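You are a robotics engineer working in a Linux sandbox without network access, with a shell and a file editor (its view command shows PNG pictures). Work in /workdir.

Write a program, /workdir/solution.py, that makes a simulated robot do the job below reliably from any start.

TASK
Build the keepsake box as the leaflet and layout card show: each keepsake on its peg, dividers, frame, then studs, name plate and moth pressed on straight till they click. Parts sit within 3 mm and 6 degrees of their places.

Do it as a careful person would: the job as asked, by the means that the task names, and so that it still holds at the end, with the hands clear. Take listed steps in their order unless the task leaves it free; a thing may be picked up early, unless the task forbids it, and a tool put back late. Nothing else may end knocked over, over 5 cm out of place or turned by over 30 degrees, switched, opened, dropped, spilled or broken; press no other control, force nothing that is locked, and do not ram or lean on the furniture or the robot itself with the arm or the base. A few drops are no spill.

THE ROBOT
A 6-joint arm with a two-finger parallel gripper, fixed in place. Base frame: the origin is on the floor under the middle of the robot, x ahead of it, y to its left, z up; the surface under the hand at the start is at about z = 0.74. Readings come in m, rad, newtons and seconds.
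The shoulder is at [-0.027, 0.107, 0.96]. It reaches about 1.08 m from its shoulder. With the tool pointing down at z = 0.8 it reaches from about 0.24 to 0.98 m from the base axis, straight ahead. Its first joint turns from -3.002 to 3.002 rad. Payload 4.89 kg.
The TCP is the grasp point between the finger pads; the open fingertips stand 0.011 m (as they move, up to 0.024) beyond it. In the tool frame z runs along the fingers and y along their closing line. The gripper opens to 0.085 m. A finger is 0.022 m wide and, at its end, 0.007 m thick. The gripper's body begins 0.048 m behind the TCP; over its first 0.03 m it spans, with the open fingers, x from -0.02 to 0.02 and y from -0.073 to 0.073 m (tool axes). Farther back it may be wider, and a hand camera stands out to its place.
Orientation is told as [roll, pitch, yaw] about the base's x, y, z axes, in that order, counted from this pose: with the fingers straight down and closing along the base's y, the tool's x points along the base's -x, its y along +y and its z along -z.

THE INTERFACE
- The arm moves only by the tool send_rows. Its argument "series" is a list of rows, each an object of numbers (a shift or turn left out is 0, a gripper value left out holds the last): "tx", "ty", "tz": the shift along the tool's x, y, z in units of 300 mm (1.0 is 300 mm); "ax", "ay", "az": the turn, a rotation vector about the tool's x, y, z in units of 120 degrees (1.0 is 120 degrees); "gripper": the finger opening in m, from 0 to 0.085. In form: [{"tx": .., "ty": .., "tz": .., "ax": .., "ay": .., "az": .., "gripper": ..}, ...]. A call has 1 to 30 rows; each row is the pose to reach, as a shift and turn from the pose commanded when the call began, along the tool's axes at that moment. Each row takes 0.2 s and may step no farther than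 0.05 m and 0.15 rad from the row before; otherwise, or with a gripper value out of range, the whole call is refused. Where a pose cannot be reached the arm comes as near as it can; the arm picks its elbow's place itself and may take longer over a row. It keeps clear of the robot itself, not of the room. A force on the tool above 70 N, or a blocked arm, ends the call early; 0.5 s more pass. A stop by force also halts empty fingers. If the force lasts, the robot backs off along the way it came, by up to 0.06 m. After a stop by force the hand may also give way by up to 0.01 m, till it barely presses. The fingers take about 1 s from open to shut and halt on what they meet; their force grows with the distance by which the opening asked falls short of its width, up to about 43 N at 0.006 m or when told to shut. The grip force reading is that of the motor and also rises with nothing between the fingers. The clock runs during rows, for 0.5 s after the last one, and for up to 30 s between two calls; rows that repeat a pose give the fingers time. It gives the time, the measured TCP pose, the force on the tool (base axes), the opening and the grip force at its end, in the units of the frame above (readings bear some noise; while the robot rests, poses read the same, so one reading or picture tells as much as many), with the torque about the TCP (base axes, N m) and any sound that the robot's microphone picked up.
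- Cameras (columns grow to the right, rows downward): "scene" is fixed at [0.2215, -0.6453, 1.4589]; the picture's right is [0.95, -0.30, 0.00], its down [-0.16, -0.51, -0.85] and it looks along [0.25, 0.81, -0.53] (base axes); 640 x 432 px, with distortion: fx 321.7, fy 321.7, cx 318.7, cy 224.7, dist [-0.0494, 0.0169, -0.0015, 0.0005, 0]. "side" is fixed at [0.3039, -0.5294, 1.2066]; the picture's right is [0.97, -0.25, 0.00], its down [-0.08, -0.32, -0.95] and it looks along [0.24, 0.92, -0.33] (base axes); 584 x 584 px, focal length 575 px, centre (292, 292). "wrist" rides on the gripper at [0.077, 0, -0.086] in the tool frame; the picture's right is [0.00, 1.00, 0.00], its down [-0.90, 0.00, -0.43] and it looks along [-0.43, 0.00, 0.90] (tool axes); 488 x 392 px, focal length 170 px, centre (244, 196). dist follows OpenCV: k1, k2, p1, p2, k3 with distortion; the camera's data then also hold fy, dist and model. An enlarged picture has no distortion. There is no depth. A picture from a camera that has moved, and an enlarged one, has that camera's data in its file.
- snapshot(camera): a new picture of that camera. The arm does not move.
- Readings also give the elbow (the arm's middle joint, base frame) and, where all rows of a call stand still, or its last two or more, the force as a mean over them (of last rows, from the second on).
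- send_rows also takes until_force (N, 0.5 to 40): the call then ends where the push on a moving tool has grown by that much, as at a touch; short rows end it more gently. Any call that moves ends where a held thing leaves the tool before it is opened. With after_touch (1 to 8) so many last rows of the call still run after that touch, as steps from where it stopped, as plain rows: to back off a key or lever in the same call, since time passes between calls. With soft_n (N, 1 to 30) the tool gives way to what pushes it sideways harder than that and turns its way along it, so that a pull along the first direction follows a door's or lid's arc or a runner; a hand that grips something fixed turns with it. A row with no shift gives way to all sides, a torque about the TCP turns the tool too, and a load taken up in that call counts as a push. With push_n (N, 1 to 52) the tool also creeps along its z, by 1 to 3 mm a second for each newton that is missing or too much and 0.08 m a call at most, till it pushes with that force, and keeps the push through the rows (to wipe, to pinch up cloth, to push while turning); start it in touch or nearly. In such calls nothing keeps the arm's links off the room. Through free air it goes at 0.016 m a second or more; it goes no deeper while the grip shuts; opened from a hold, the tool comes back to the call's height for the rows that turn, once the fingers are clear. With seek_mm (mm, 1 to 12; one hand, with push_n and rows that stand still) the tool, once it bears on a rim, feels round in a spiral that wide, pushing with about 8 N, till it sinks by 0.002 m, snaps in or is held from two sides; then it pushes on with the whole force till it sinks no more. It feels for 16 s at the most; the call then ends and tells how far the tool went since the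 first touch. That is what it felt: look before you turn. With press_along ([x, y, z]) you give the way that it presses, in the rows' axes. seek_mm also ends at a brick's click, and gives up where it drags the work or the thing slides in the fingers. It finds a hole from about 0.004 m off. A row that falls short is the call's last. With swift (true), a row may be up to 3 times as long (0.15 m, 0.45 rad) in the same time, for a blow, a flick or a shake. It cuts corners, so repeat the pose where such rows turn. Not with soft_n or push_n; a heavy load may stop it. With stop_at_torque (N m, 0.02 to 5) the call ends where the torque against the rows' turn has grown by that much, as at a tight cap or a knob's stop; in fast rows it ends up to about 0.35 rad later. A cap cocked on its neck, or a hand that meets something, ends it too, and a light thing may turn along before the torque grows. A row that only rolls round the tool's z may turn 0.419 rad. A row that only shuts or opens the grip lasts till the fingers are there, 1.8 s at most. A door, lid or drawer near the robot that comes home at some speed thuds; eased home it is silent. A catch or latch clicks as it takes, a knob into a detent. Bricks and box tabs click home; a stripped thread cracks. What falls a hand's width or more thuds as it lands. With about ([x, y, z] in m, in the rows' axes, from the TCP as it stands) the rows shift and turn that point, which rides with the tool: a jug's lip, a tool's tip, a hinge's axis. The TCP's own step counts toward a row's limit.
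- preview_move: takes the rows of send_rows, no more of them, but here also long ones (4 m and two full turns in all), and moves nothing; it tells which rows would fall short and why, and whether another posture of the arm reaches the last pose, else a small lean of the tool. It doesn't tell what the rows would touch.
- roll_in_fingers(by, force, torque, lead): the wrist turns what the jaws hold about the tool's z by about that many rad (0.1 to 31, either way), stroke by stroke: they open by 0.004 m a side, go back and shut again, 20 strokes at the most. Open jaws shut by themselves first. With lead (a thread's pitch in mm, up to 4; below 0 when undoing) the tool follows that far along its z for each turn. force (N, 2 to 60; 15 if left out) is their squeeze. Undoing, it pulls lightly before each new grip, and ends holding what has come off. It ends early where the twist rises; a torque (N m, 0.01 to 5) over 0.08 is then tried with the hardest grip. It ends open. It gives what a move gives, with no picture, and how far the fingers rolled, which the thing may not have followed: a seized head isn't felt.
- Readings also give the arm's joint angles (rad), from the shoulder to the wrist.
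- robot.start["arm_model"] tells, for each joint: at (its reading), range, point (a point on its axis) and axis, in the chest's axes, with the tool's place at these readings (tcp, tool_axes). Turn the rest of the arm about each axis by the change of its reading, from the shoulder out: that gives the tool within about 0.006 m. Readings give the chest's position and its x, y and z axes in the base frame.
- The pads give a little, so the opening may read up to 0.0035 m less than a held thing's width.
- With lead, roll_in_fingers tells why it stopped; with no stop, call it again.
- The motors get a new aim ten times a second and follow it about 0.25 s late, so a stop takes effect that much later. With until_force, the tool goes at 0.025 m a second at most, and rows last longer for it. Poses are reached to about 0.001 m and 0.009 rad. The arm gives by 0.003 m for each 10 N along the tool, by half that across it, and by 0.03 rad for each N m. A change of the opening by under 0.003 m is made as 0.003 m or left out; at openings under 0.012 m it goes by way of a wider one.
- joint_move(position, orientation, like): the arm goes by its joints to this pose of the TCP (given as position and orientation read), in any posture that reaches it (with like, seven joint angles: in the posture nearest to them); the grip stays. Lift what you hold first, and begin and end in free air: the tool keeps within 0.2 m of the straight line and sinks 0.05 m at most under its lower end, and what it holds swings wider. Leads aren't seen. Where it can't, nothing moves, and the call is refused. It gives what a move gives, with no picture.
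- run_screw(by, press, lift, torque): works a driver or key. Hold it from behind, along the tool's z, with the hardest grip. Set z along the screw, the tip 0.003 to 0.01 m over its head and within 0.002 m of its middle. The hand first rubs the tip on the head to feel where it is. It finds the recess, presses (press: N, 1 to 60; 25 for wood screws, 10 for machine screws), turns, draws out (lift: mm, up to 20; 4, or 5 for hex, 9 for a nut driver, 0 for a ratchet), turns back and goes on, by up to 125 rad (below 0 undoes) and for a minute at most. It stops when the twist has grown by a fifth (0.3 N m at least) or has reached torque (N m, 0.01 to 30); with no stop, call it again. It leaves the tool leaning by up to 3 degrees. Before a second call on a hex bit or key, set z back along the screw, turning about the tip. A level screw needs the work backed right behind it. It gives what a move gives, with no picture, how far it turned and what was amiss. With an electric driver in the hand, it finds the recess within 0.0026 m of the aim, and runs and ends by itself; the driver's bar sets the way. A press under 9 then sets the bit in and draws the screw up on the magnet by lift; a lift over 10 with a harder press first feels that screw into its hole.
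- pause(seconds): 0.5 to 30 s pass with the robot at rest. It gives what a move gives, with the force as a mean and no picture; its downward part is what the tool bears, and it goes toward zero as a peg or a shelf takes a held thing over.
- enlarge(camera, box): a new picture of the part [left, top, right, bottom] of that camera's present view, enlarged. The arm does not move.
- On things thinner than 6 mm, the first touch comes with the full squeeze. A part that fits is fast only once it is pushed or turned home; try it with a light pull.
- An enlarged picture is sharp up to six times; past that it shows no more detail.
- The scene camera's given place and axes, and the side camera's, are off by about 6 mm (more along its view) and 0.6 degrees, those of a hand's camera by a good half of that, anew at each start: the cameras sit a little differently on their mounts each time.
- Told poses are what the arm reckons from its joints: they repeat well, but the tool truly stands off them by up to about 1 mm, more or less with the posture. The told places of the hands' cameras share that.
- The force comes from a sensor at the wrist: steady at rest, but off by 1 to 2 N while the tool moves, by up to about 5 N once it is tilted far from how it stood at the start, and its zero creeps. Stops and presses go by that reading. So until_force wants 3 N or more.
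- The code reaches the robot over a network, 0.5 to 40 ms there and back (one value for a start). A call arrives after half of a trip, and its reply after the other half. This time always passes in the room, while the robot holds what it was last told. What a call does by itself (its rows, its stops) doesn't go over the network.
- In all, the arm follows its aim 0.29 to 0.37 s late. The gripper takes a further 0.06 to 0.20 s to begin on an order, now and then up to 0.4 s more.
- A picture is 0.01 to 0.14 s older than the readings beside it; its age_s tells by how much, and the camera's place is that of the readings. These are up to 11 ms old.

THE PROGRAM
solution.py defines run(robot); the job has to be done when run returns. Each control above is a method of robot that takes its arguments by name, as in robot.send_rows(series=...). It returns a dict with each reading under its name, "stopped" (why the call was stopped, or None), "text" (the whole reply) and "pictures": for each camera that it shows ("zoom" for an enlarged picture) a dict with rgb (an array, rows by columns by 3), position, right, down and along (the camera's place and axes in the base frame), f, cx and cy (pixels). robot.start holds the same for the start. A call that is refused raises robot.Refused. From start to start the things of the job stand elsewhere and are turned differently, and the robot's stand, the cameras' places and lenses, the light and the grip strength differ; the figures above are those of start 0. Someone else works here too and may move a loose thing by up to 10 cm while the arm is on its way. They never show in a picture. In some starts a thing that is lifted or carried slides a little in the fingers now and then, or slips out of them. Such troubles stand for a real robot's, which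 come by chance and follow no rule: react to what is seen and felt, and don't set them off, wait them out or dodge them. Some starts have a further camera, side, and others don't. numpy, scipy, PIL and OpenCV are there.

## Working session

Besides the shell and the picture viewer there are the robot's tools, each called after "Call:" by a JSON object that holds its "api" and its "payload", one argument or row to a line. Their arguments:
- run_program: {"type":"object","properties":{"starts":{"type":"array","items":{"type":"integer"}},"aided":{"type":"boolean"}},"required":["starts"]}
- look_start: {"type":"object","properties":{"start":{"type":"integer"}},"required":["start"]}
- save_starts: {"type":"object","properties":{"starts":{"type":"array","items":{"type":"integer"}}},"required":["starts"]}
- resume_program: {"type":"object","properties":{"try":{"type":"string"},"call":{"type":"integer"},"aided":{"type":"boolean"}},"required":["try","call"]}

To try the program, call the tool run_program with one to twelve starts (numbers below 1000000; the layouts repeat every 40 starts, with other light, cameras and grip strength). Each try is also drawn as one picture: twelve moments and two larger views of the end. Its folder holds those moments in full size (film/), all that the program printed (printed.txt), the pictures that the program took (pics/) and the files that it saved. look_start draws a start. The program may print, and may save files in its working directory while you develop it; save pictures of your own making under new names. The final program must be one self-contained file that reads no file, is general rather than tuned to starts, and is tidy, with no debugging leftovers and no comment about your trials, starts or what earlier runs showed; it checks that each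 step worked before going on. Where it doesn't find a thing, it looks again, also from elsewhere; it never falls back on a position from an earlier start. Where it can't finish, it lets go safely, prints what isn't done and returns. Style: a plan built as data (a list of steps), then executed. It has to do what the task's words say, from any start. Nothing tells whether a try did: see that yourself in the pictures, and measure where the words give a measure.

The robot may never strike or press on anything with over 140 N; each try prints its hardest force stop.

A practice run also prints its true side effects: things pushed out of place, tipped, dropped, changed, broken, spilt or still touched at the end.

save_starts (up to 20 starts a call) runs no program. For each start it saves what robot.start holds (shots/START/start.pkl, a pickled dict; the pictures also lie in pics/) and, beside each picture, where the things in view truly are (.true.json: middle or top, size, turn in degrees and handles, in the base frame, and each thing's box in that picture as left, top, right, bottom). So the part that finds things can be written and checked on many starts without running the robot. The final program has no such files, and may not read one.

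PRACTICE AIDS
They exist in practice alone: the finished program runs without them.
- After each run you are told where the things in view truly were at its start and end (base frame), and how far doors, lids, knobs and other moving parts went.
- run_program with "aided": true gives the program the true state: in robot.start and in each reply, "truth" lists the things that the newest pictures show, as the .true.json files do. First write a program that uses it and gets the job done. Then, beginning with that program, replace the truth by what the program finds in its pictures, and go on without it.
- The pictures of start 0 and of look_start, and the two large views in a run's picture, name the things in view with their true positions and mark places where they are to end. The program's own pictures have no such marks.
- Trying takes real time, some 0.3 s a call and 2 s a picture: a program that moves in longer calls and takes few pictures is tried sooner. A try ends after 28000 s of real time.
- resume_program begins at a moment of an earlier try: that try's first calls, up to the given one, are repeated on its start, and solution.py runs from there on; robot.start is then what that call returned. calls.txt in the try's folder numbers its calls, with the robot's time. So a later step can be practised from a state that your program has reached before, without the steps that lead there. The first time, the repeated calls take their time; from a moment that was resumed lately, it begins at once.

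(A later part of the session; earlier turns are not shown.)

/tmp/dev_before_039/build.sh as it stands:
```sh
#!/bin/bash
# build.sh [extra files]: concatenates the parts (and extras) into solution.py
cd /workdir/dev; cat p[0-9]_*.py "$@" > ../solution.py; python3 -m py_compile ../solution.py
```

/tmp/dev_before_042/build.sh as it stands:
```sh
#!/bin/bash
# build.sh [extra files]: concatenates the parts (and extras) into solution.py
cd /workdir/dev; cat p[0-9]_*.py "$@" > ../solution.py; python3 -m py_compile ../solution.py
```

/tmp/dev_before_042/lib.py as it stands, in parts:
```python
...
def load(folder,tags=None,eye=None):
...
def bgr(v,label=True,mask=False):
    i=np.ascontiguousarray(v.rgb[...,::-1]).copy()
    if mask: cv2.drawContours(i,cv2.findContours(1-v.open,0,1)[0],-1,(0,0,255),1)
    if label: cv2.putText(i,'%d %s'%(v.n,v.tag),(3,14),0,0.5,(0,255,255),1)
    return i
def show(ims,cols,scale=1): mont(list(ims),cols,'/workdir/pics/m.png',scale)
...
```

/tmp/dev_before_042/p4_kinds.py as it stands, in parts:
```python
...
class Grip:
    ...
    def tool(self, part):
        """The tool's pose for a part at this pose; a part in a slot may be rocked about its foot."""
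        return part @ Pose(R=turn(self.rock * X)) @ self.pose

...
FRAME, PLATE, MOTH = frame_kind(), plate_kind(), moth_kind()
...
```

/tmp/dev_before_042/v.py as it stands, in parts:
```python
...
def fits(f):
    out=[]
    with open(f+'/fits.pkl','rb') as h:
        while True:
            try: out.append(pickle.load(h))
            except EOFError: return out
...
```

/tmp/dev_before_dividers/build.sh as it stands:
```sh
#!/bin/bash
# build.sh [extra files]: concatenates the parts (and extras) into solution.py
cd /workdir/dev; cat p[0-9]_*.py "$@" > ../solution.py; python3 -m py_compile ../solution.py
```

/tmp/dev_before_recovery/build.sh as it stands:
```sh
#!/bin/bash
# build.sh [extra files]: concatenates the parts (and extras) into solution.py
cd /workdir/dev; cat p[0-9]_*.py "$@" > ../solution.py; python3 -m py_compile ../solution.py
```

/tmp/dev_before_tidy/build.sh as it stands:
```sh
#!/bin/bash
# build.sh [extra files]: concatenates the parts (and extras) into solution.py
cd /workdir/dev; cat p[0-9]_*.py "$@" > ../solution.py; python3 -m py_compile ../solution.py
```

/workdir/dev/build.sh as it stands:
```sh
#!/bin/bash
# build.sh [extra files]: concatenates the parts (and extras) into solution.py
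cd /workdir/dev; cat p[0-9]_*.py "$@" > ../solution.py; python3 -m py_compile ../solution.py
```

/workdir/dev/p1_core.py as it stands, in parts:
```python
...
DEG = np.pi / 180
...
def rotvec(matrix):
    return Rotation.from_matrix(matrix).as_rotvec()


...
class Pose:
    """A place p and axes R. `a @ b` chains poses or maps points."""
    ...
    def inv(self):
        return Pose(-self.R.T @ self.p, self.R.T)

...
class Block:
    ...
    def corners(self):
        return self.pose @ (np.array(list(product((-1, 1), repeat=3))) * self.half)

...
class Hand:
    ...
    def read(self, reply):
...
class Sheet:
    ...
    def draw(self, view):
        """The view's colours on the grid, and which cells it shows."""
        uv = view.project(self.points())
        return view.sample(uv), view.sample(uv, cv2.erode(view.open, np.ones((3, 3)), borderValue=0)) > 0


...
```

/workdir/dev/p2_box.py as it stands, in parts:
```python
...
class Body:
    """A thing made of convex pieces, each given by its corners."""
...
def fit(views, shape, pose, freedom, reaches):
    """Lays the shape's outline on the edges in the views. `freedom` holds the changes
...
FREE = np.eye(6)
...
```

Call:
{"api": "run_program", "payload": {
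  "starts": [20,25,28,29,60,88]
}}

```text
start 20: the program ran to its end; ended at 1152 s after 797 calls; force stops 0; side effects: none; picture: runs/047_start20/film.png
truly, at the start (base frame, m): long divider middle [0.558, 0.541, 0.76], turned -45.0 degrees; short divider middle [0.533, 0.516, 0.76], turned -45.0 degrees; long divider middle [0.607, 0.591, 0.76], turned -45.0 degrees; short divider middle [0.582, 0.566, 0.76], turned -45.0 degrees; red thread reel middle [0.465, 0.739, 0.754], turned 166.0 degrees; silver thimble middle [0.536, 0.45, 0.752], turned 154.0 degrees; blue melon bead middle [0.472, 0.454, 0.75], turned -160.0 degrees; chess pawn middle [0.372, 0.442, 0.755], turned -126.0 degrees; clay flower middle [0.433, 0.48, 0.751], turned 146.0 degrees; brass bell middle [0.621, 0.635, 0.754], turned -178.0 degrees; wooden acorn middle [0.497, 0.363, 0.754], turned -167.0 degrees; china drawer pull middle [0.264, 0.497, 0.752], turned 98.0 degrees; green thread bobbin middle [0.673, 0.607, 0.75], turned 122.0 degrees; face frame middle [0.071, 0.845, 0.746], turned -53.0 degrees; corner stud middle [0.194, 0.978, 0.745], turned 174.0 degrees; corner stud middle [0.177, 0.94, 0.745], turned 76.0 degrees
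truly, at the end (base frame, m): long divider middle [0.319, 0.672, 0.761], turned 135.0 degrees; short divider middle [0.278, 0.676, 0.761], turned 45.0 degrees; long divider middle [0.283, 0.636, 0.761], turned -45.0 degrees; short divider middle [0.323, 0.631, 0.761], turned 45.0 degrees; red thread reel middle [0.292, 0.736, 0.76], turned 160.0 degrees; silver thimble middle [0.337, 0.69, 0.757], turned 179.0 degrees; blue melon bead middle [0.383, 0.645, 0.756], turned -124.0 degrees; chess pawn middle [0.256, 0.7, 0.76], turned -125.0 degrees; clay flower middle [0.3, 0.654, 0.757], turned 164.0 degrees; brass bell middle [0.346, 0.609, 0.76], turned -110.0 degrees; wooden acorn middle [0.219, 0.664, 0.759], turned -152.0 degrees; china drawer pull middle [0.264, 0.618, 0.758], turned 101.0 degrees; green thread bobbin middle [0.31, 0.572, 0.756], turned 132.0 degrees; face frame middle [0.301, 0.654, 0.784], turned -45.0 degrees; corner stud middle [0.174, 0.668, 0.796], turned -137.0 degrees; corner stud middle [0.315, 0.527, 0.796], turned -70.0 degrees
The keepsake box is built.

start 25: the program ran to its end; ended at 913 s after 661 calls; force stops 0; side effects: none; picture: runs/047_start25/film.png
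truly, at the start (base frame, m): long divider middle [0.77, 0.4, 0.76], turned -45.0 degrees; short divider middle [0.745, 0.375, 0.76], turned -45.0 degrees; long divider middle [0.82, 0.449, 0.76], turned -45.0 degrees; short divider middle [0.795, 0.424, 0.76], turned -45.0 degrees; red thread reel middle [0.638, 0.587, 0.754], turned 147.0 degrees; silver thimble middle [0.494, 0.33, 0.752], turned 71.0 degrees; blue melon bead middle [0.391, 0.386, 0.75], turned 38.0 degrees; chess pawn middle [0.65, 0.168, 0.755], turned 3.0 degrees; clay flower middle [0.711, 0.291, 0.751], turned -110.0 degrees; brass bell middle [0.558, 0.323, 0.754], turned 57.0 degrees; wooden acorn middle [0.781, 0.176, 0.754], turned 24.0 degrees; china drawer pull middle [0.605, 0.292, 0.752], turned -136.0 degrees; green thread bobbin middle [0.683, 0.328, 0.75], turned 114.0 degrees; face frame middle [0.264, 0.733, 0.746], turned 112.0 degrees; corner stud middle [0.536, 0.765, 0.745], turned -8.0 degrees; corner stud middle [0.323, 0.549, 0.745], turned 59.0 degrees
truly, at the end (base frame, m): long divider middle [0.53, 0.531, 0.761], turned -45.0 degrees; short divider middle [0.49, 0.536, 0.761], turned 45.0 degrees; long divider middle [0.494, 0.494, 0.761], turned -45.0 degrees; short divider middle [0.534, 0.489, 0.761], turned 45.0 degrees; red thread reel middle [0.503, 0.595, 0.76], turned -169.0 degrees; silver thimble middle [0.549, 0.549, 0.757], turned 91.0 degrees; blue melon bead middle [0.593, 0.504, 0.756], turned 56.0 degrees; chess pawn middle [0.467, 0.559, 0.76], turned 38.0 degrees; clay flower middle [0.512, 0.513, 0.757], turned -75.0 degrees; brass bell middle [0.557, 0.468, 0.76], turned 28.0 degrees; wooden acorn middle [0.431, 0.523, 0.759], turned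 60.0 degrees; china drawer pull middle [0.476, 0.477, 0.758], turned -116.0 degrees; green thread bobbin middle [0.521, 0.431, 0.756], turned 133.0 degrees; face frame middle [0.512, 0.512, 0.784], turned -45.0 degrees; corner stud middle [0.385, 0.527, 0.796], turned 93.0 degrees; corner stud middle [0.498, 0.64, 0.796], turned 90.0 degrees
The keepsake box is built.

start 28: the program ran to its end; ended at 1038 s after 714 calls; force stops 0; side effects: none; picture: runs/047_start28/film.png
truly, at the start (base frame, m): long divider middle [0.735, 0.293, 0.76], turned -45.0 degrees; short divider middle [0.71, 0.269, 0.76], turned -45.0 degrees; long divider middle [0.784, 0.343, 0.76], turned -45.0 degrees; short divider middle [0.759, 0.318, 0.76], turned -45.0 degrees; red thread reel middle [0.59, 0.49, 0.754], turned -13.0 degrees; silver thimble middle [0.643, 0.149, 0.752], turned 180.0 degrees; blue melon bead middle [0.526, 0.194, 0.75], turned -172.0 degrees; chess pawn middle [0.751, 0.077, 0.755], turned -95.0 degrees; clay flower middle [0.666, 0.2, 0.751], turned -149.0 degrees; brass bell middle [0.299, 0.382, 0.754], turned 1.0 degrees; wooden acorn middle [0.416, 0.275, 0.754], turned 143.0 degrees; china drawer pull middle [0.875, 0.397, 0.752], turned 87.0 degrees; green thread bobbin middle [0.597, 0.215, 0.75], turned 169.0 degrees; face frame middle [0.235, 0.55, 0.746], turned -38.0 degrees; corner stud middle [0.436, 0.762, 0.745], turned 150.0 degrees; corner stud middle [0.472, 0.65, 0.745], turned -25.0 degrees
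truly, at the end (base frame, m): long divider middle [0.496, 0.425, 0.761], turned -45.0 degrees; short divider middle [0.455, 0.429, 0.761], turned 45.0 degrees; long divider middle [0.46, 0.389, 0.761], turned -45.0 degrees; short divider middle [0.501, 0.384, 0.761], turned 45.0 degrees; red thread reel middle [0.469, 0.489, 0.76], turned 1.0 degrees; silver thimble middle [0.514, 0.443, 0.757], turned -147.0 degrees; blue melon bead middle [0.56, 0.398, 0.756], turned -135.0 degrees; chess pawn middle [0.433, 0.452, 0.76], turned -41.0 degrees; clay flower middle [0.478, 0.407, 0.757], turned -119.0 degrees; brass bell middle [0.523, 0.362, 0.76], turned -59.0 degrees; wooden acorn middle [0.396, 0.416, 0.759], turned 161.0 degrees; china drawer pull middle [0.442, 0.371, 0.758], turned 150.0 degrees; green thread bobbin middle [0.487, 0.325, 0.756], turned -170.0 degrees; face frame middle [0.478, 0.407, 0.784], turned 135.0 degrees; corner stud middle [0.492, 0.28, 0.796], turned -11.0 degrees; corner stud middle [0.463, 0.534, 0.796], turned -18.0 degrees
The keepsake box is built.

start 29: the program ran to its end; ended at 1177 s after 823 calls; force stops 0; side effects: none; picture: runs/047_start29/film.png
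truly, at the start (base frame, m): long divider middle [0.876, 0.364, 0.76], turned -45.0 degrees; short divider middle [0.851, 0.339, 0.76], turned -45.0 degrees; long divider middle [0.926, 0.414, 0.76], turned -45.0 degrees; short divider middle [0.901, 0.389, 0.76], turned -45.0 degrees; red thread reel middle [0.785, 0.186, 0.754], turned -62.0 degrees; silver thimble middle [0.906, 0.234, 0.752], turned 35.0 degrees; blue melon bead middle [0.724, 0.241, 0.75], turned 119.0 degrees; chess pawn middle [1.013, 0.423, 0.755], turned -121.0 degrees; clay flower middle [0.805, 0.234, 0.751], turned 44.0 degrees; brass bell middle [0.789, 0.281, 0.754], turned 112.0 degrees; wooden acorn middle [0.607, 0.281, 0.754], turned 54.0 degrees; china drawer pull middle [0.855, 0.255, 0.752], turned -27.0 degrees; green thread bobbin middle [0.817, 0.142, 0.75], turned 42.0 degrees; face frame middle [0.398, 0.649, 0.746], turned 37.0 degrees; corner stud middle [0.684, 0.671, 0.745], turned 56.0 degrees; corner stud middle [0.647, 0.706, 0.745], turned 180.0 degrees
truly, at the end (base frame, m): long divider middle [0.638, 0.495, 0.761], turned -45.0 degrees; short divider middle [0.597, 0.499, 0.761], turned 45.0 degrees; long divider middle [0.602, 0.459, 0.761], turned -45.0 degrees; short divider middle [0.642, 0.455, 0.761], turned 45.0 degrees; red thread reel middle [0.611, 0.559, 0.76], turned -43.0 degrees; silver thimble middle [0.656, 0.514, 0.757], turned 62.0 degrees; blue melon bead middle [0.701, 0.469, 0.756], turned 150.0 degrees; chess pawn middle [0.575, 0.523, 0.76], turned -18.0 degrees; clay flower middle [0.62, 0.477, 0.757], turned 91.0 degrees; brass bell middle [0.665, 0.432, 0.76], turned 87.0 degrees; wooden acorn middle [0.538, 0.486, 0.759],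 turned 89.0 degrees; china drawer pull middle [0.584, 0.441, 0.758], turned -14.0 degrees; green thread bobbin middle [0.629, 0.396, 0.756], turned 70.0 degrees; face frame middle [0.62, 0.477, 0.784], turned -45.0 degrees; corner stud middle [0.492, 0.492, 0.796], turned 162.0 degrees; corner stud middle [0.606, 0.605, 0.796], turned -157.0 degrees
long divider: it does not span the box
The keepsake box is built.

start 60: the program ran to its end; ended at 1357 s after 921 calls; force stops 0; side effects: none; picture: runs/047_start60/film.png
truly, at the start (base frame, m): long divider middle [0.558, 0.541, 0.76], turned -45.0 degrees; short divider middle [0.533, 0.516, 0.76], turned -45.0 degrees; long divider middle [0.607, 0.59, 0.76], turned -45.0 degrees; short divider middle [0.583, 0.566, 0.76], turned -45.0 degrees; red thread reel middle [0.465, 0.739, 0.754], turned 166.0 degrees; silver thimble middle [0.537, 0.45, 0.752], turned 154.0 degrees; blue melon bead middle [0.472, 0.454, 0.75], turned -160.0 degrees; chess pawn middle [0.372, 0.442, 0.755], turned -126.0 degrees; clay flower middle [0.433, 0.48, 0.751], turned 146.0 degrees; brass bell middle [0.621, 0.635, 0.754], turned -178.0 degrees; wooden acorn middle [0.497, 0.362, 0.754], turned -167.0 degrees; china drawer pull middle [0.265, 0.496, 0.752], turned 98.0 degrees; green thread bobbin middle [0.673, 0.606, 0.75], turned 122.0 degrees; face frame middle [0.071, 0.845, 0.746], turned -53.0 degrees; corner stud middle [0.195, 0.978, 0.745], turned 174.0 degrees; corner stud middle [0.178, 0.94, 0.745], turned 76.0 degrees
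truly, at the end (base frame, m): long divider middle [0.319, 0.671, 0.761], turned 135.0 degrees; short divider middle [0.277, 0.676, 0.761], turned 45.0 degrees; long divider middle [0.283, 0.635, 0.761], turned -45.0 degrees; short divider middle [0.323, 0.63, 0.761], turned 45.0 degrees; red thread reel middle [0.291, 0.735, 0.76], turned 163.0 degrees; silver thimble middle [0.336, 0.689, 0.757], turned 179.0 degrees; blue melon bead middle [0.382, 0.644, 0.756], turned -121.0 degrees; chess pawn middle [0.255, 0.699, 0.76], turned -118.0 degrees; clay flower middle [0.3, 0.654, 0.757], turned 164.0 degrees; brass bell middle [0.346, 0.608, 0.76], turned -111.0 degrees; wooden acorn middle [0.219, 0.662, 0.759], turned -149.0 degrees; china drawer pull middle [0.265, 0.617, 0.758], turned 111.0 degrees; green thread bobbin middle [0.31, 0.572, 0.756], turned 153.0 degrees; face frame middle [0.3, 0.653, 0.784], turned -45.0 degrees; corner stud middle [0.315, 0.526, 0.796], turned 36.0 degrees; corner stud middle [0.428, 0.64, 0.796], turned 30.0 degrees
frame: it does not go down over the pins
stud: it is no longer where it was seen
stud: it slid in the fingers
The keepsake box is built.

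start 88: the program ran to its end; ended at 930 s after 656 calls; force stops 0; side effects: none; picture: runs/047_start88/film.png
truly, at the start (base frame, m): long divider middle [0.4, -0.629, 0.76], turned -135.0 degrees; short divider middle [0.375, -0.604, 0.76], turned -135.0 degrees; long divider middle [0.449, -0.678, 0.76], turned -135.0 degrees; short divider middle [0.424, -0.653, 0.76], turned -135.0 degrees; red thread reel middle [0.47, -0.772, 0.754], turned 92.0 degrees; silver thimble middle [0.358, -0.432, 0.752], turned -127.0 degrees; blue melon bead middle [0.276, -0.571, 0.75], turned -44.0 degrees; chess pawn middle [0.306, -0.442, 0.755], turned -63.0 degrees; clay flower middle [0.308, -0.753, 0.751], turned -140.0 degrees; brass bell middle [0.334, -0.549, 0.754], turned -108.0 degrees; wooden acorn middle [0.292, -0.38, 0.754], turned -1.0 degrees; china drawer pull middle [0.226, -0.488, 0.752], turned -145.0 degrees; green thread bobbin middle [0.256, -0.52, 0.75], turned -42.0 degrees; face frame middle [0.683, -0.117, 0.746], turned -36.0 degrees; corner stud middle [0.551, -0.204, 0.745], turned 86.0 degrees; corner stud middle [0.583, -0.242, 0.745], turned 140.0 degrees
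truly, at the end (base frame, m): long divider middle [0.53, -0.389, 0.761], turned -135.0 degrees; short divider middle [0.535, -0.348, 0.761], turned -45.0 degrees; long divider middle [0.494, -0.353, 0.761], turned -135.0 degrees; short divider middle [0.49, -0.393, 0.761], turned -45.0 degrees; red thread reel middle [0.594, -0.361, 0.76], turned 81.0 degrees; silver thimble middle [0.549, -0.407, 0.757], turned -97.0 degrees; blue melon bead middle [0.503, -0.453, 0.756], turned -8.0 degrees; chess pawn middle [0.558, -0.326, 0.76], turned -37.0 degrees; clay flower middle [0.513, -0.371, 0.757], turned -121.0 degrees; brass bell middle [0.468, -0.417, 0.76], turned -130.0 degrees; wooden acorn middle [0.521, -0.289, 0.759], turned 25.0 degrees; china drawer pull middle [0.477, -0.335, 0.758], turned -123.0 degrees; green thread bobbin middle [0.431, -0.38, 0.756], turned -18.0 degrees; face frame middle [0.513, -0.371, 0.784], turned -135.0 degrees; corner stud middle [0.526, -0.244, 0.796], turned -111.0 degrees; corner stud middle [0.385, -0.386, 0.796], turned 117.0 degrees
The keepsake box is built.
```

```bash
cd /workdir && bash dev/build.sh; awk '/STEP 13/,/STEP 14/' runs/047_start60/log.txt | cut -c1-170 | head -60; echo; grep -n -B14 -A22 "does not span" runs/047_start29/log.txt | grep -v "look_at_rack" | cut -c1-170 | head -50
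```

```text
[429|606] == STEP 13 frame real 555
[433|611]    fit v158 search_frame<find FRAME share 0.77 d(tool) [0.5 0.3 0. ] dyaw 0.78 
[433|611]   found [-297.  -28.    6.] tilt 0 pit 0 yaw 172
[433|611]   grip cost 0.0 [ 0. 80. 25.] w 22.0 lean 0 rock 0 play 14 seat True 
[435|614]    fit v159 measure<pick FRAME share 0.52 d(tool) [-0.21  0.23 -0.  ] dyaw -0.02 
[439|620]    rows 8 {'until_force': 5} z 764.0 gap 36.5 F [ 0.8 -0.4  0.3]  
[440|620]    fit v160 measure<close_on FRAME share 0.58 d(tool) [ 0.    0.12 -0.  ] dyaw 0.03 
[442|623]   held gap 22.0 [  0. -80.  25.] nominal [  0. -80.  25.]
[445|628]    fit v161 lay_on_pins<attempt FRAME share 0.60 d(tool) [-1.03 -0.63 -2.19] dyaw -0.54 up 2.5
[449|633]    rows 6 {'until_force': 10} z 821.0 gap 22.0 F [ 0.3 -0.3  0.3] row 3: the force on the tool cha 
[449|633]   lower -> 25.3
[452|636]    fit v162 lay_on_pins<attempt FRAME share 0.52 d(tool) [0.33 0.09 0.57] dyaw 0.16 up 0.8
[456|641]    rows 6 {'until_force': 10} z 821.2 gap 22.0 F [ 0.5 -0.3  0.8] row 3: the force on the tool cha 
[456|641]   lower -> 23.6
[459|644]    fit v163 lay_on_pins<attempt FRAME share 0.50 d(tool) [ 0.19 -0.03 -0.37] dyaw -0.03 
[463|650]    rows 7 {'until_force': 10} z 801.9 gap 22.0 F [0.8 0.3 0.2] row 7: the force on the tool cha 
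[463|650]   lower -> 5.4
[463|650]    free_hand
[464|652]    put_back
[469|662]    rows 6 {'until_force': 10} z 763.8 gap 22.0 F [ 1.  -0.9  2.4]  
[480|679]    fit v164 locate_big<examine_big FRAME share 0.66 d(tool) [ 0.   -0.1  -1.82] dyaw 0.08 
[480|679]    fit v164 locate_big<examine_big FRAME share 0.68 d(tool) [-0.09  0.03 -1.35] dyaw -0.09 
[480|679]    fit v164 locate_big<examine_big FRAME share 0.67 d(tool) [-0.08  0.19 -1.35] dyaw 0.11 
[480|679]    fit v164 locate_big<examine_big FRAME share 0.67 d(tool) [-0.05 -0.01 -1.53] dyaw 0.13 
[480|679]    locate_big v164-167 [-297.  -26.    5.] tilt 0 pit 0 yaw -9 score 0.68 cpu 2
[480|679]    look_round
[483|687]   found [-297.  -26.    6.] tilt 0 pit 0 yaw -9
[483|687]   grip cost 0.0 [ -0. -80.  25.] w 22.0 lean 0 rock 0 play 14 seat True 
[485|690]    fit v169 measure<pick FRAME share 0.46 d(tool) [-0.2  0.2  0. ] dyaw 0.05 
[489|696]    rows 8 {'until_force': 5} z 764.7 gap 36.5 F [ 1.1 -0.6 -0.3]  
[490|696]    fit v170 measure<close_on FRAME share 0.50 d(tool) [-0.35  0.04 -0.  ] dyaw 0.13 
[492|699]   held gap 22.0 [  0. -80.  25.] nominal [  0. -80.  25.]
[495|704]    fit v171 lay_on_pins<attempt FRAME share 0.65 d(tool) [-0.62 -0.54 -1.15] dyaw -0.68 up 2.2
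[499|710]    rows 7 {'until_force': 10} z 802.7 gap 22.0 F [0.8 0.  0. ] row 7: the force on the tool cha 
[499|710]   lower -> 5.0
[502|713]    fit v172 lay_on_pins<attempt FRAME share 0.53 d(tool) [0.65 0.26 0.83] dyaw -0.05 up 0.6
[506|720]    rows 7 {'until_force': 10} z 802.5 gap 22.0 F [0.9 0.5 0.8] row 7: the force on the tool cha 
[506|720]   lower -> 4.7
[509|722]    fit v173 measure<confirm FRAME share 0.54 d(tool) [ 0.5   1.02 -0.05] dyaw 0.49 
[509|722]    -> [ 0.51 -1.01 37.5 ]
[509|722] == STEP 14 stud real 683

306-[395|553]    fit v148 rest_on_rim<slide_into_grooves BOX_RIM share 0.85 d(tool) [-0.9  -0.33  0.5 ] dyaw 0.09 
307-[396|553]    fit v149 rest_on_rim<slide_into_grooves None share 0.94 d(tool) [ 0.02 -0.32 -0.01] dyaw 0.00 
308-[401|560]    rows 8 {'until_force': 8} z 805.0 gap 3.1 F [-0.4  0.2  1. ] row 6: the force on the tool cha 
309-[401|560]   lower -> 22.2
310-[404|565]    rows 5 {'until_force': 8} z 810.6 gap 2.8 F [-2.8  2.8  1.3] row 5: the force on the tool cha 
311-[404|565]   lower -> -1.3
312-[405|565]    fit v150 rest_on_rim<slide_into_grooves BOX_RIM share 0.88 d(tool) [-0.04  0.06 -0.39] dyaw 0.03 
313-[406|565]    fit v151 rest_on_rim<slide_into_grooves None share 0.95 d(tool) [ 0.16 -0.03 -0.11] dyaw 0.00 
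314-[409|569]    rows 4 {} z 815.9 gap 4.5 F [-9.7 16.   4.7]  
315-[410|571]    rows 4 {} z 815.9 gap 4.5 F [-12.1  18.9   6.3]  
316-[411|572]    rows 9 {'until_force': 8} z 808.6 gap 3.1 F [-1.1  0.7  0.7] row 4: the force on the tool cha 
317-[411|572]   lower -> 29.6
318-[414|577]    rows 5 {'until_force': 8} z 805.7 gap 3.1 F [-0.4 -0.8  3.7]  
319-[414|577]   lower -> -2.0
320:[414|577] !! TROUBLE in rest_on_rim it does not span the box
321-[414|577]    free_hand
322-[416|580]    put_back
323-[421|590]    rows 6 {'until_force': 10} z 783.0 gap 3.1 F [-2.7  0.8  5.5]  
324-[434|608]    fit v152 locate_big<examine_big None share 0.79 d(tool) [ 0.19 -1.59  0.34] dyaw 0.16 up 5.8
325-[434|608]    fit v152 locate_big<examine_big None share 0.78 d(tool) [ 0.16 -1.11  0.86] dyaw 0.17 up 5.8
326-[434|608]    fit v152 locate_big<examine_big None share 0.78 d(tool) [ 0.17 -0.95  0.27] dyaw 0.37 up 5.8
327-[434|608]    fit v152 locate_big<examine_big None share 0.78 d(tool) [ 0.26 -1.48  0.29] dyaw 0.45 up 5.8
328-[434|608]    locate_big v152-155 [256. 170.  20.] tilt 6 pit 0 yaw -1 score 0.79 cpu 3
329-[434|608]    look_round
330-[436|613]   found [256. 170.  20.] tilt 0 pit 0 yaw -1
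331-[436|613]   grip cost 12.6 [-37.48   0.    38.25] w 3.0 lean 35 rock 0 play 9 seat True 
332-[438|617]    fit v157 measure<pick LONG share 0.71 d(tool) [-0.12  1.2   0.08] dyaw 0.01 
333-[442|623]    rows 6 {'until_force': 5} z 782.7 gap 11.5 F [-1.  -0.1  0.6]  
334-[443|623]    fit v158 measure<close_on LONG share 0.62 d(tool) [-0.3   0.22  0.21] dyaw 0.02 
335-[445|626]   held gap 2.8 [-8.76  0.   52.83] nominal [-8.76  0.   52.83]
336-[448|633]    rows 5 {'until_force': 8} z 815.6 gap 2.8 F [-0.8  0.6  1.6] row 5: the force on the tool cha 
337-[448|633]   lower -> 3.2
338-[449|633]    fit v159 rest_on_rim<slide_into_grooves BOX_RIM share 0.85 d(tool) [-0.36  0.11 -0.03] dyaw -0.13 
339-[450|633]    fit v160 rest_on_rim<slide_into_grooves None share 0.95 d(tool) [-0.04  0.04  0.03] dyaw 0.00 
340-[454|639]    rows 8 {'until_force': 8} z 783.6 gap 2.8 F [-0.4 -0.1  1.5] row 8: the force on the tool cha 
341-[454|639]   lower -> -0.4
342-[456|642]    -> [  0.  -25.5   6. ]
```

```bash
cd /workdir && for f in runs/03[4-6]_*/log.txt runs/04[17]_*/log.txt; do echo "$(echo $f | cut -d/ -f2 | sed 's/_start/:/') $(awk '/STEP 13/,/STEP 14/' $f | grep -A2 'lay_on_pins<' | sed -e 's/.*share \([0-9.]*\) d(tool)/\1/' -e 's/.*} z \([0-9.]*\).*/z\1/' -e 's/.*lower -> \(.*\)/L\1 |/' | grep -v '^--' | tr '\n' ' ' | tr -s ' ')"; done | cut -c1-150; python3 dev/v.py 3 1 047:60:161,162,171 047:20:$(grep 'lay_on_pins<' runs/047_start20/log.txt | head -1 | sed 's/.*fit v\([0-9]*\).*/\1/')
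```

```text
034:53 0.64 [ 0.42 -0.13 1.22] dyaw -0.30 up 0.9 z802.7 L-0.8 | 
034:54 0.62 [1.56 0.22 1.71] dyaw 0.16 up 0.8 z803.9 L-0.6 | 
034:55 0.62 [ 1.26 -0.2 1.53] dyaw -0.01 up 0.8 z802.7 L-1.3 | 
034:56 0.65 [-0.24 0.33 0.81] dyaw 0.07 up 0.5 z802.7 L-0.1 | 
034:57 0.54 [ 0.8 -0.06 0.19] dyaw 0.09 up 1.2 z803.1 L-0.1 | 
034:59 0.58 [ 1.96 -0.32 0.96] dyaw 0.08 up 1.0 z802.6 L-0.8 | 
035:40 0.56 [ 1.67 0.03 -0.05] dyaw 0.14 up 0.7 z803.2 L-0.2 | 
035:41 0.61 [0.18 0.3 1.26] dyaw -0.33 up 1.2 z802.2 L-1.5 | 
035:42 0.73 [ 1.24 -0.39 1.41] dyaw -0.06 up 1.5 z802.8 L-0.7 | 
035:44 0.56 [ 1.3 -0.02 1.88] dyaw 0.03 up 0.4 z804.4 L-1.1 | 
035:45 0.57 [ 0.98 -0.13 1.99] dyaw 0.03 up 0.8 z802.5 L-0.9 | 
035:48 0.56 [ 1.26 -0.09 1.81] dyaw 0.10 up 0.8 z803.8 L-0.7 | 
036:83 0.62 [0.41 0.74 0.77] dyaw -0.06 up 1.4 z803.1 L-0.7 | 
036:86 0.52 [0.76 0.02 0.52] dyaw 0.13 up 0.5 z803.1 L-0.5 | 
036:87 0.56 [0.58 0.42 0.84] dyaw 0.09 up 0.9 z802.5 L-0.3 | 
036:89 0.62 [-0.44 0.26 0.33] dyaw -0.19 up 1.0 z803.2 L-0.4 | 
036:90 0.66 [-0.19 -0.24 0.76] dyaw -0.11 up 1.2 z803.6 L-0.5 | 
036:91 0.63 [ 1.55 -0.21 1.15] dyaw 0.05 up 1.2 z803.2 L-1.1 | 
036:92 0.61 [ 1.59 -0.15 0.56] dyaw -0.13 up 1.5 z803.5 L-1.4 | 
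036:98 0.71 [ 0.37 -0.3 0.65] dyaw 0.27 up 0.6 z802.0 L-1.2 | 
041:160 0.64 [ 0.63 -0.05 0.83] dyaw -0.25 up 0.9 z803.3 L-0.4 | 
041:165 0.64 [ 0.96 -0.73 -0.54] dyaw -0.00 up 1.3 [710|1093] FORCED DROP at [-1. 1. 78.] tilt 1 pit -1 yaw -180 [713|1097] free_hand 
041:167 0.60 [1.32 0.23 0.55] dyaw 0.33 up 0.5 z802.3 L-0.6 | 
041:168 0.64 [0.94 0.19 0.88] dyaw -0.01 up 1.0 z803.1 L-0.2 | 
041:170 
041:172 0.61 [0.73 0. 0.42] dyaw 0.17 up 0.5 z802.2 L-1.1 | 
041:173 0.59 [ 1.36 -0.29 0.84] dyaw 0.07 up 0.8 z803.4 L0.1 | 
041:177 0.54 [ 0.93 -0.26 0.74] dyaw -0.19 up 1.0 z803.0 L-1.0 | 
047:20 0.53 [ 0.33 -0.16 -0.08] dyaw -0.21 up 0.9 z803.1 L1.8 | 
047:25 0.55 [0.98 0.38 1.78] dyaw 0.41 up 0.8 z803.2 L-1.1 | 
047:28 0.54 [0.87 0.08 0.23] dyaw 0.12 up 0.8 z802.7 L0.0 | 
047:29 0.62 [ 1.35 -0.13 1.77] dyaw -0.11 up 1.6 z802.7 L-2.5 | 
047:60 0.60 [-1.03 -0.63 -2.19] dyaw -0.54 up 2.5 z821.0 L25.3 | 0.52 [0.33 0.09 0.57] dyaw 0.16 up 0.8 z821.2 L23.6 | 0.50 [ 0.19 -0.03 -0.37] dyaw -
047:88 0.55 [-0.14 -0.26 1.21] dyaw 0.05 up 0.9 z803.4 L-1.0 | 
```

View /workdir/pics/m.png

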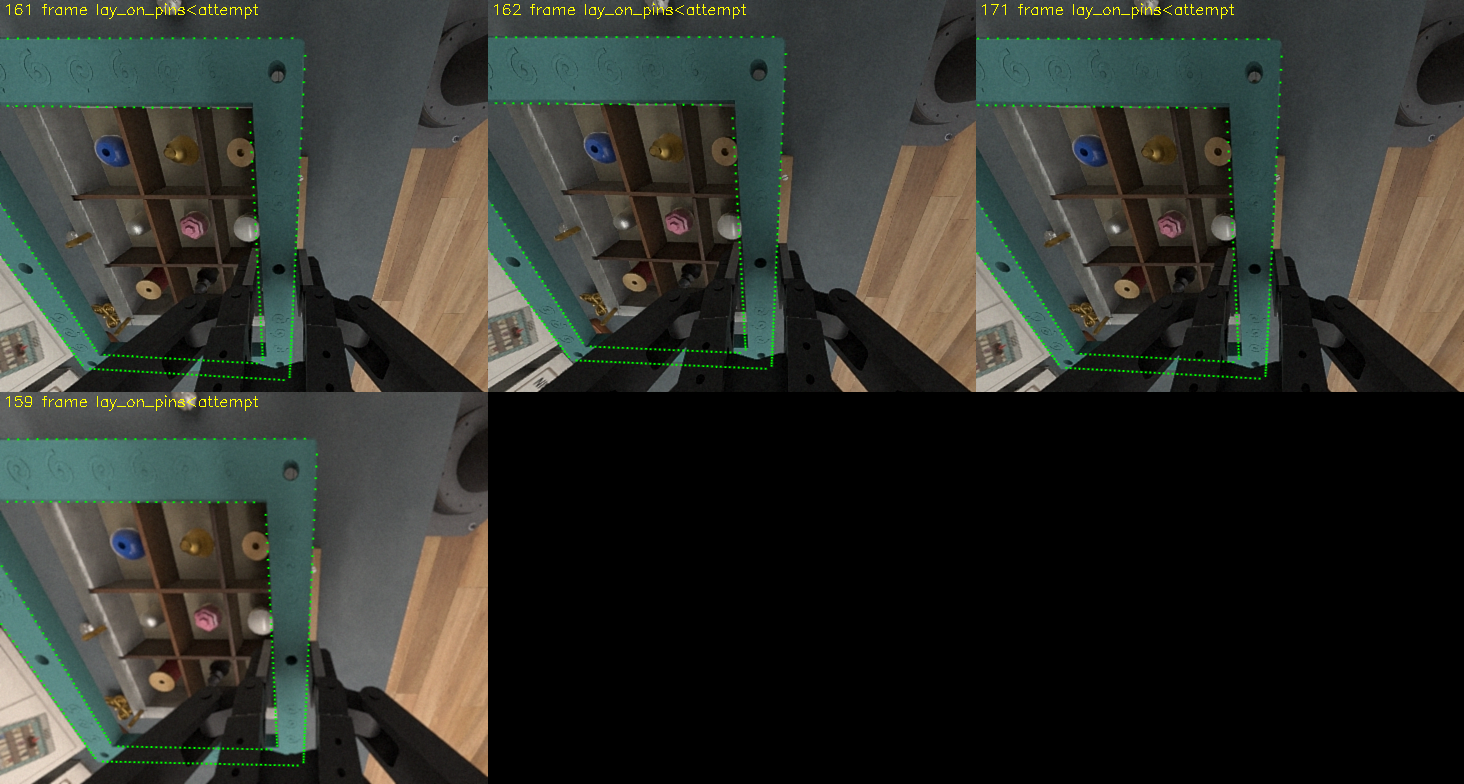

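```bash
cd /workdir && cat > /tmp/fr.py <<'EOF'
exec(open('/workdir/dev/v.py').read().split("if __name__")[0])
body=Body([b.corners() for b in FRAME.blocks],key=(-1,1,0.3),pitch=3)
C=[]
for f in sorted(glob.glob('/workdir/runs/04[17]_*')):
    F=[q for q in fits(f) if q['who'].startswith('lay_on_pins')]
    if not F: continue
    F=[F[0]]+([F[3]] if '047_start60' in f else [])
    for q,v in zip(F,load(f,[q['v'] for q in F])): C.append((f[-12:],v,Pose(q['sp'],q['sR'])))
ims=[]
for n,v,seed in C:
    s=n
    for shape,reach in ((FRAME.shape,(6,3,1.5,0.8)),(body,(6,3,1.5,0.8))):
        p,sh=fit([v],shape,seed,FREE,reach); T=v.tool.R.T
        grip=seed.inv()@v.tool.p*(1,1,0)+6*Z
        s+=' | %.2f at grip %s rot %s'%(sh,np.round(T@(p@grip-seed@grip),1),np.round(T@rotvec(p.R@seed.R.T)/DEG,1))
        if '60' in n[-2:] and '047' in n and len(ims)<2: ims.append(draw(bgr(v),v,shape,p))
    print(s)
show(ims,2,1.6)
EOF
python3 /tmp/fr.py
```

```text
041_start160 | 0.64 at grip [ 1.  -0.1  1.6] rot [-0.6 -0.7  0.2] | 0.54 at grip [ 0.6 -0.2  2.4] rot [-0.9  0.5  0.3]
041_start165 | 0.64 at grip [ 1.  -0.7  0.5] rot [ 0.8 -0.9  0. ] | 0.49 at grip [ 5.1 -0.9 -0.9] rot [-1.1 -6.9  0.8]
041_start167 | 0.60 at grip [0.9 0.2 0.7] rot [-0.1 -0.5 -0.3] | 0.56 at grip [0.5 0.1 1.2] rot [-0.4  0.3 -0.2]
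041_start168 | 0.64 at grip [1.1 0.2 0.9] rot [-0. -1.  0.] | 0.52 at grip [0.6 0.1 1.7] rot [-0.4  0.3  0.1]
041_start172 | 0.61 at grip [1.  0.1 1.5] rot [ 0.8 -0.3 -0.2] | 0.50 at grip [3.2 0.1 1.5] rot [-0.4 -4.1  0.2]
041_start173 | 0.59 at grip [ 1.3 -0.3  1.3] rot [-0.3 -0.9 -0.1] | 0.38 at grip [1.9 0.2 4.8] rot [-1.5  0.3 -0.5]
041_start177 | 0.54 at grip [ 1.2 -0.3  1.8] rot [-0.8 -0.5  0.2] | 0.46 at grip [ 0.8 -0.3  1.2] rot [-0.5 -0.   0.1]
/047_start20 | 0.53 at grip [-0.  -0.3 -1.4] rot [-0.9  0.4  0.2] | 0.46 at grip [0.6 0.3 1.4] rot [ 0.2  0.8 -0.1]
/047_start25 | 0.55 at grip [1.6 0.4 2.4] rot [ 0.4 -0.7 -0.4] | 0.48 at grip [4.7 0.5 1.2] rot [-1.  -5.8  0.1]
/047_start28 | 0.54 at grip [0.8 0.1 0.6] rot [-0.3 -0.6 -0.1] | 0.43 at grip [ 0.7 -0.1  1.1] rot [-0.5 -0.  -0. ]
/047_start29 | 0.62 at grip [ 1.5 -0.3  3.8] rot [-1.5  0.2  0.1] | 0.39 at grip [1.9 0.1 4.5] rot [-1.6  0.1 -0.5]
/047_start60 | 0.60 at grip [-1.9 -1.  -5.8] rot [-2.6  0.5  0.6] | 0.39 at grip [0.1 0.4 0.8] rot [ 0.1  0.7 -0.2]
/047_start60 | 0.65 at grip [-1.6 -0.9 -4.5] rot [-2.4  0.4  0.7] | 0.54 at grip [0.4 0.5 0.8] rot [-0.2 -0.3 -0. ]
/047_start88 | 0.55 at grip [-0.2 -0.3  2.5] rot [-0.9 -0.4 -0.1] | 0.53 at grip [-0.6 -0.3  2. ] rot [-0.5  0.2 -0.1]
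```

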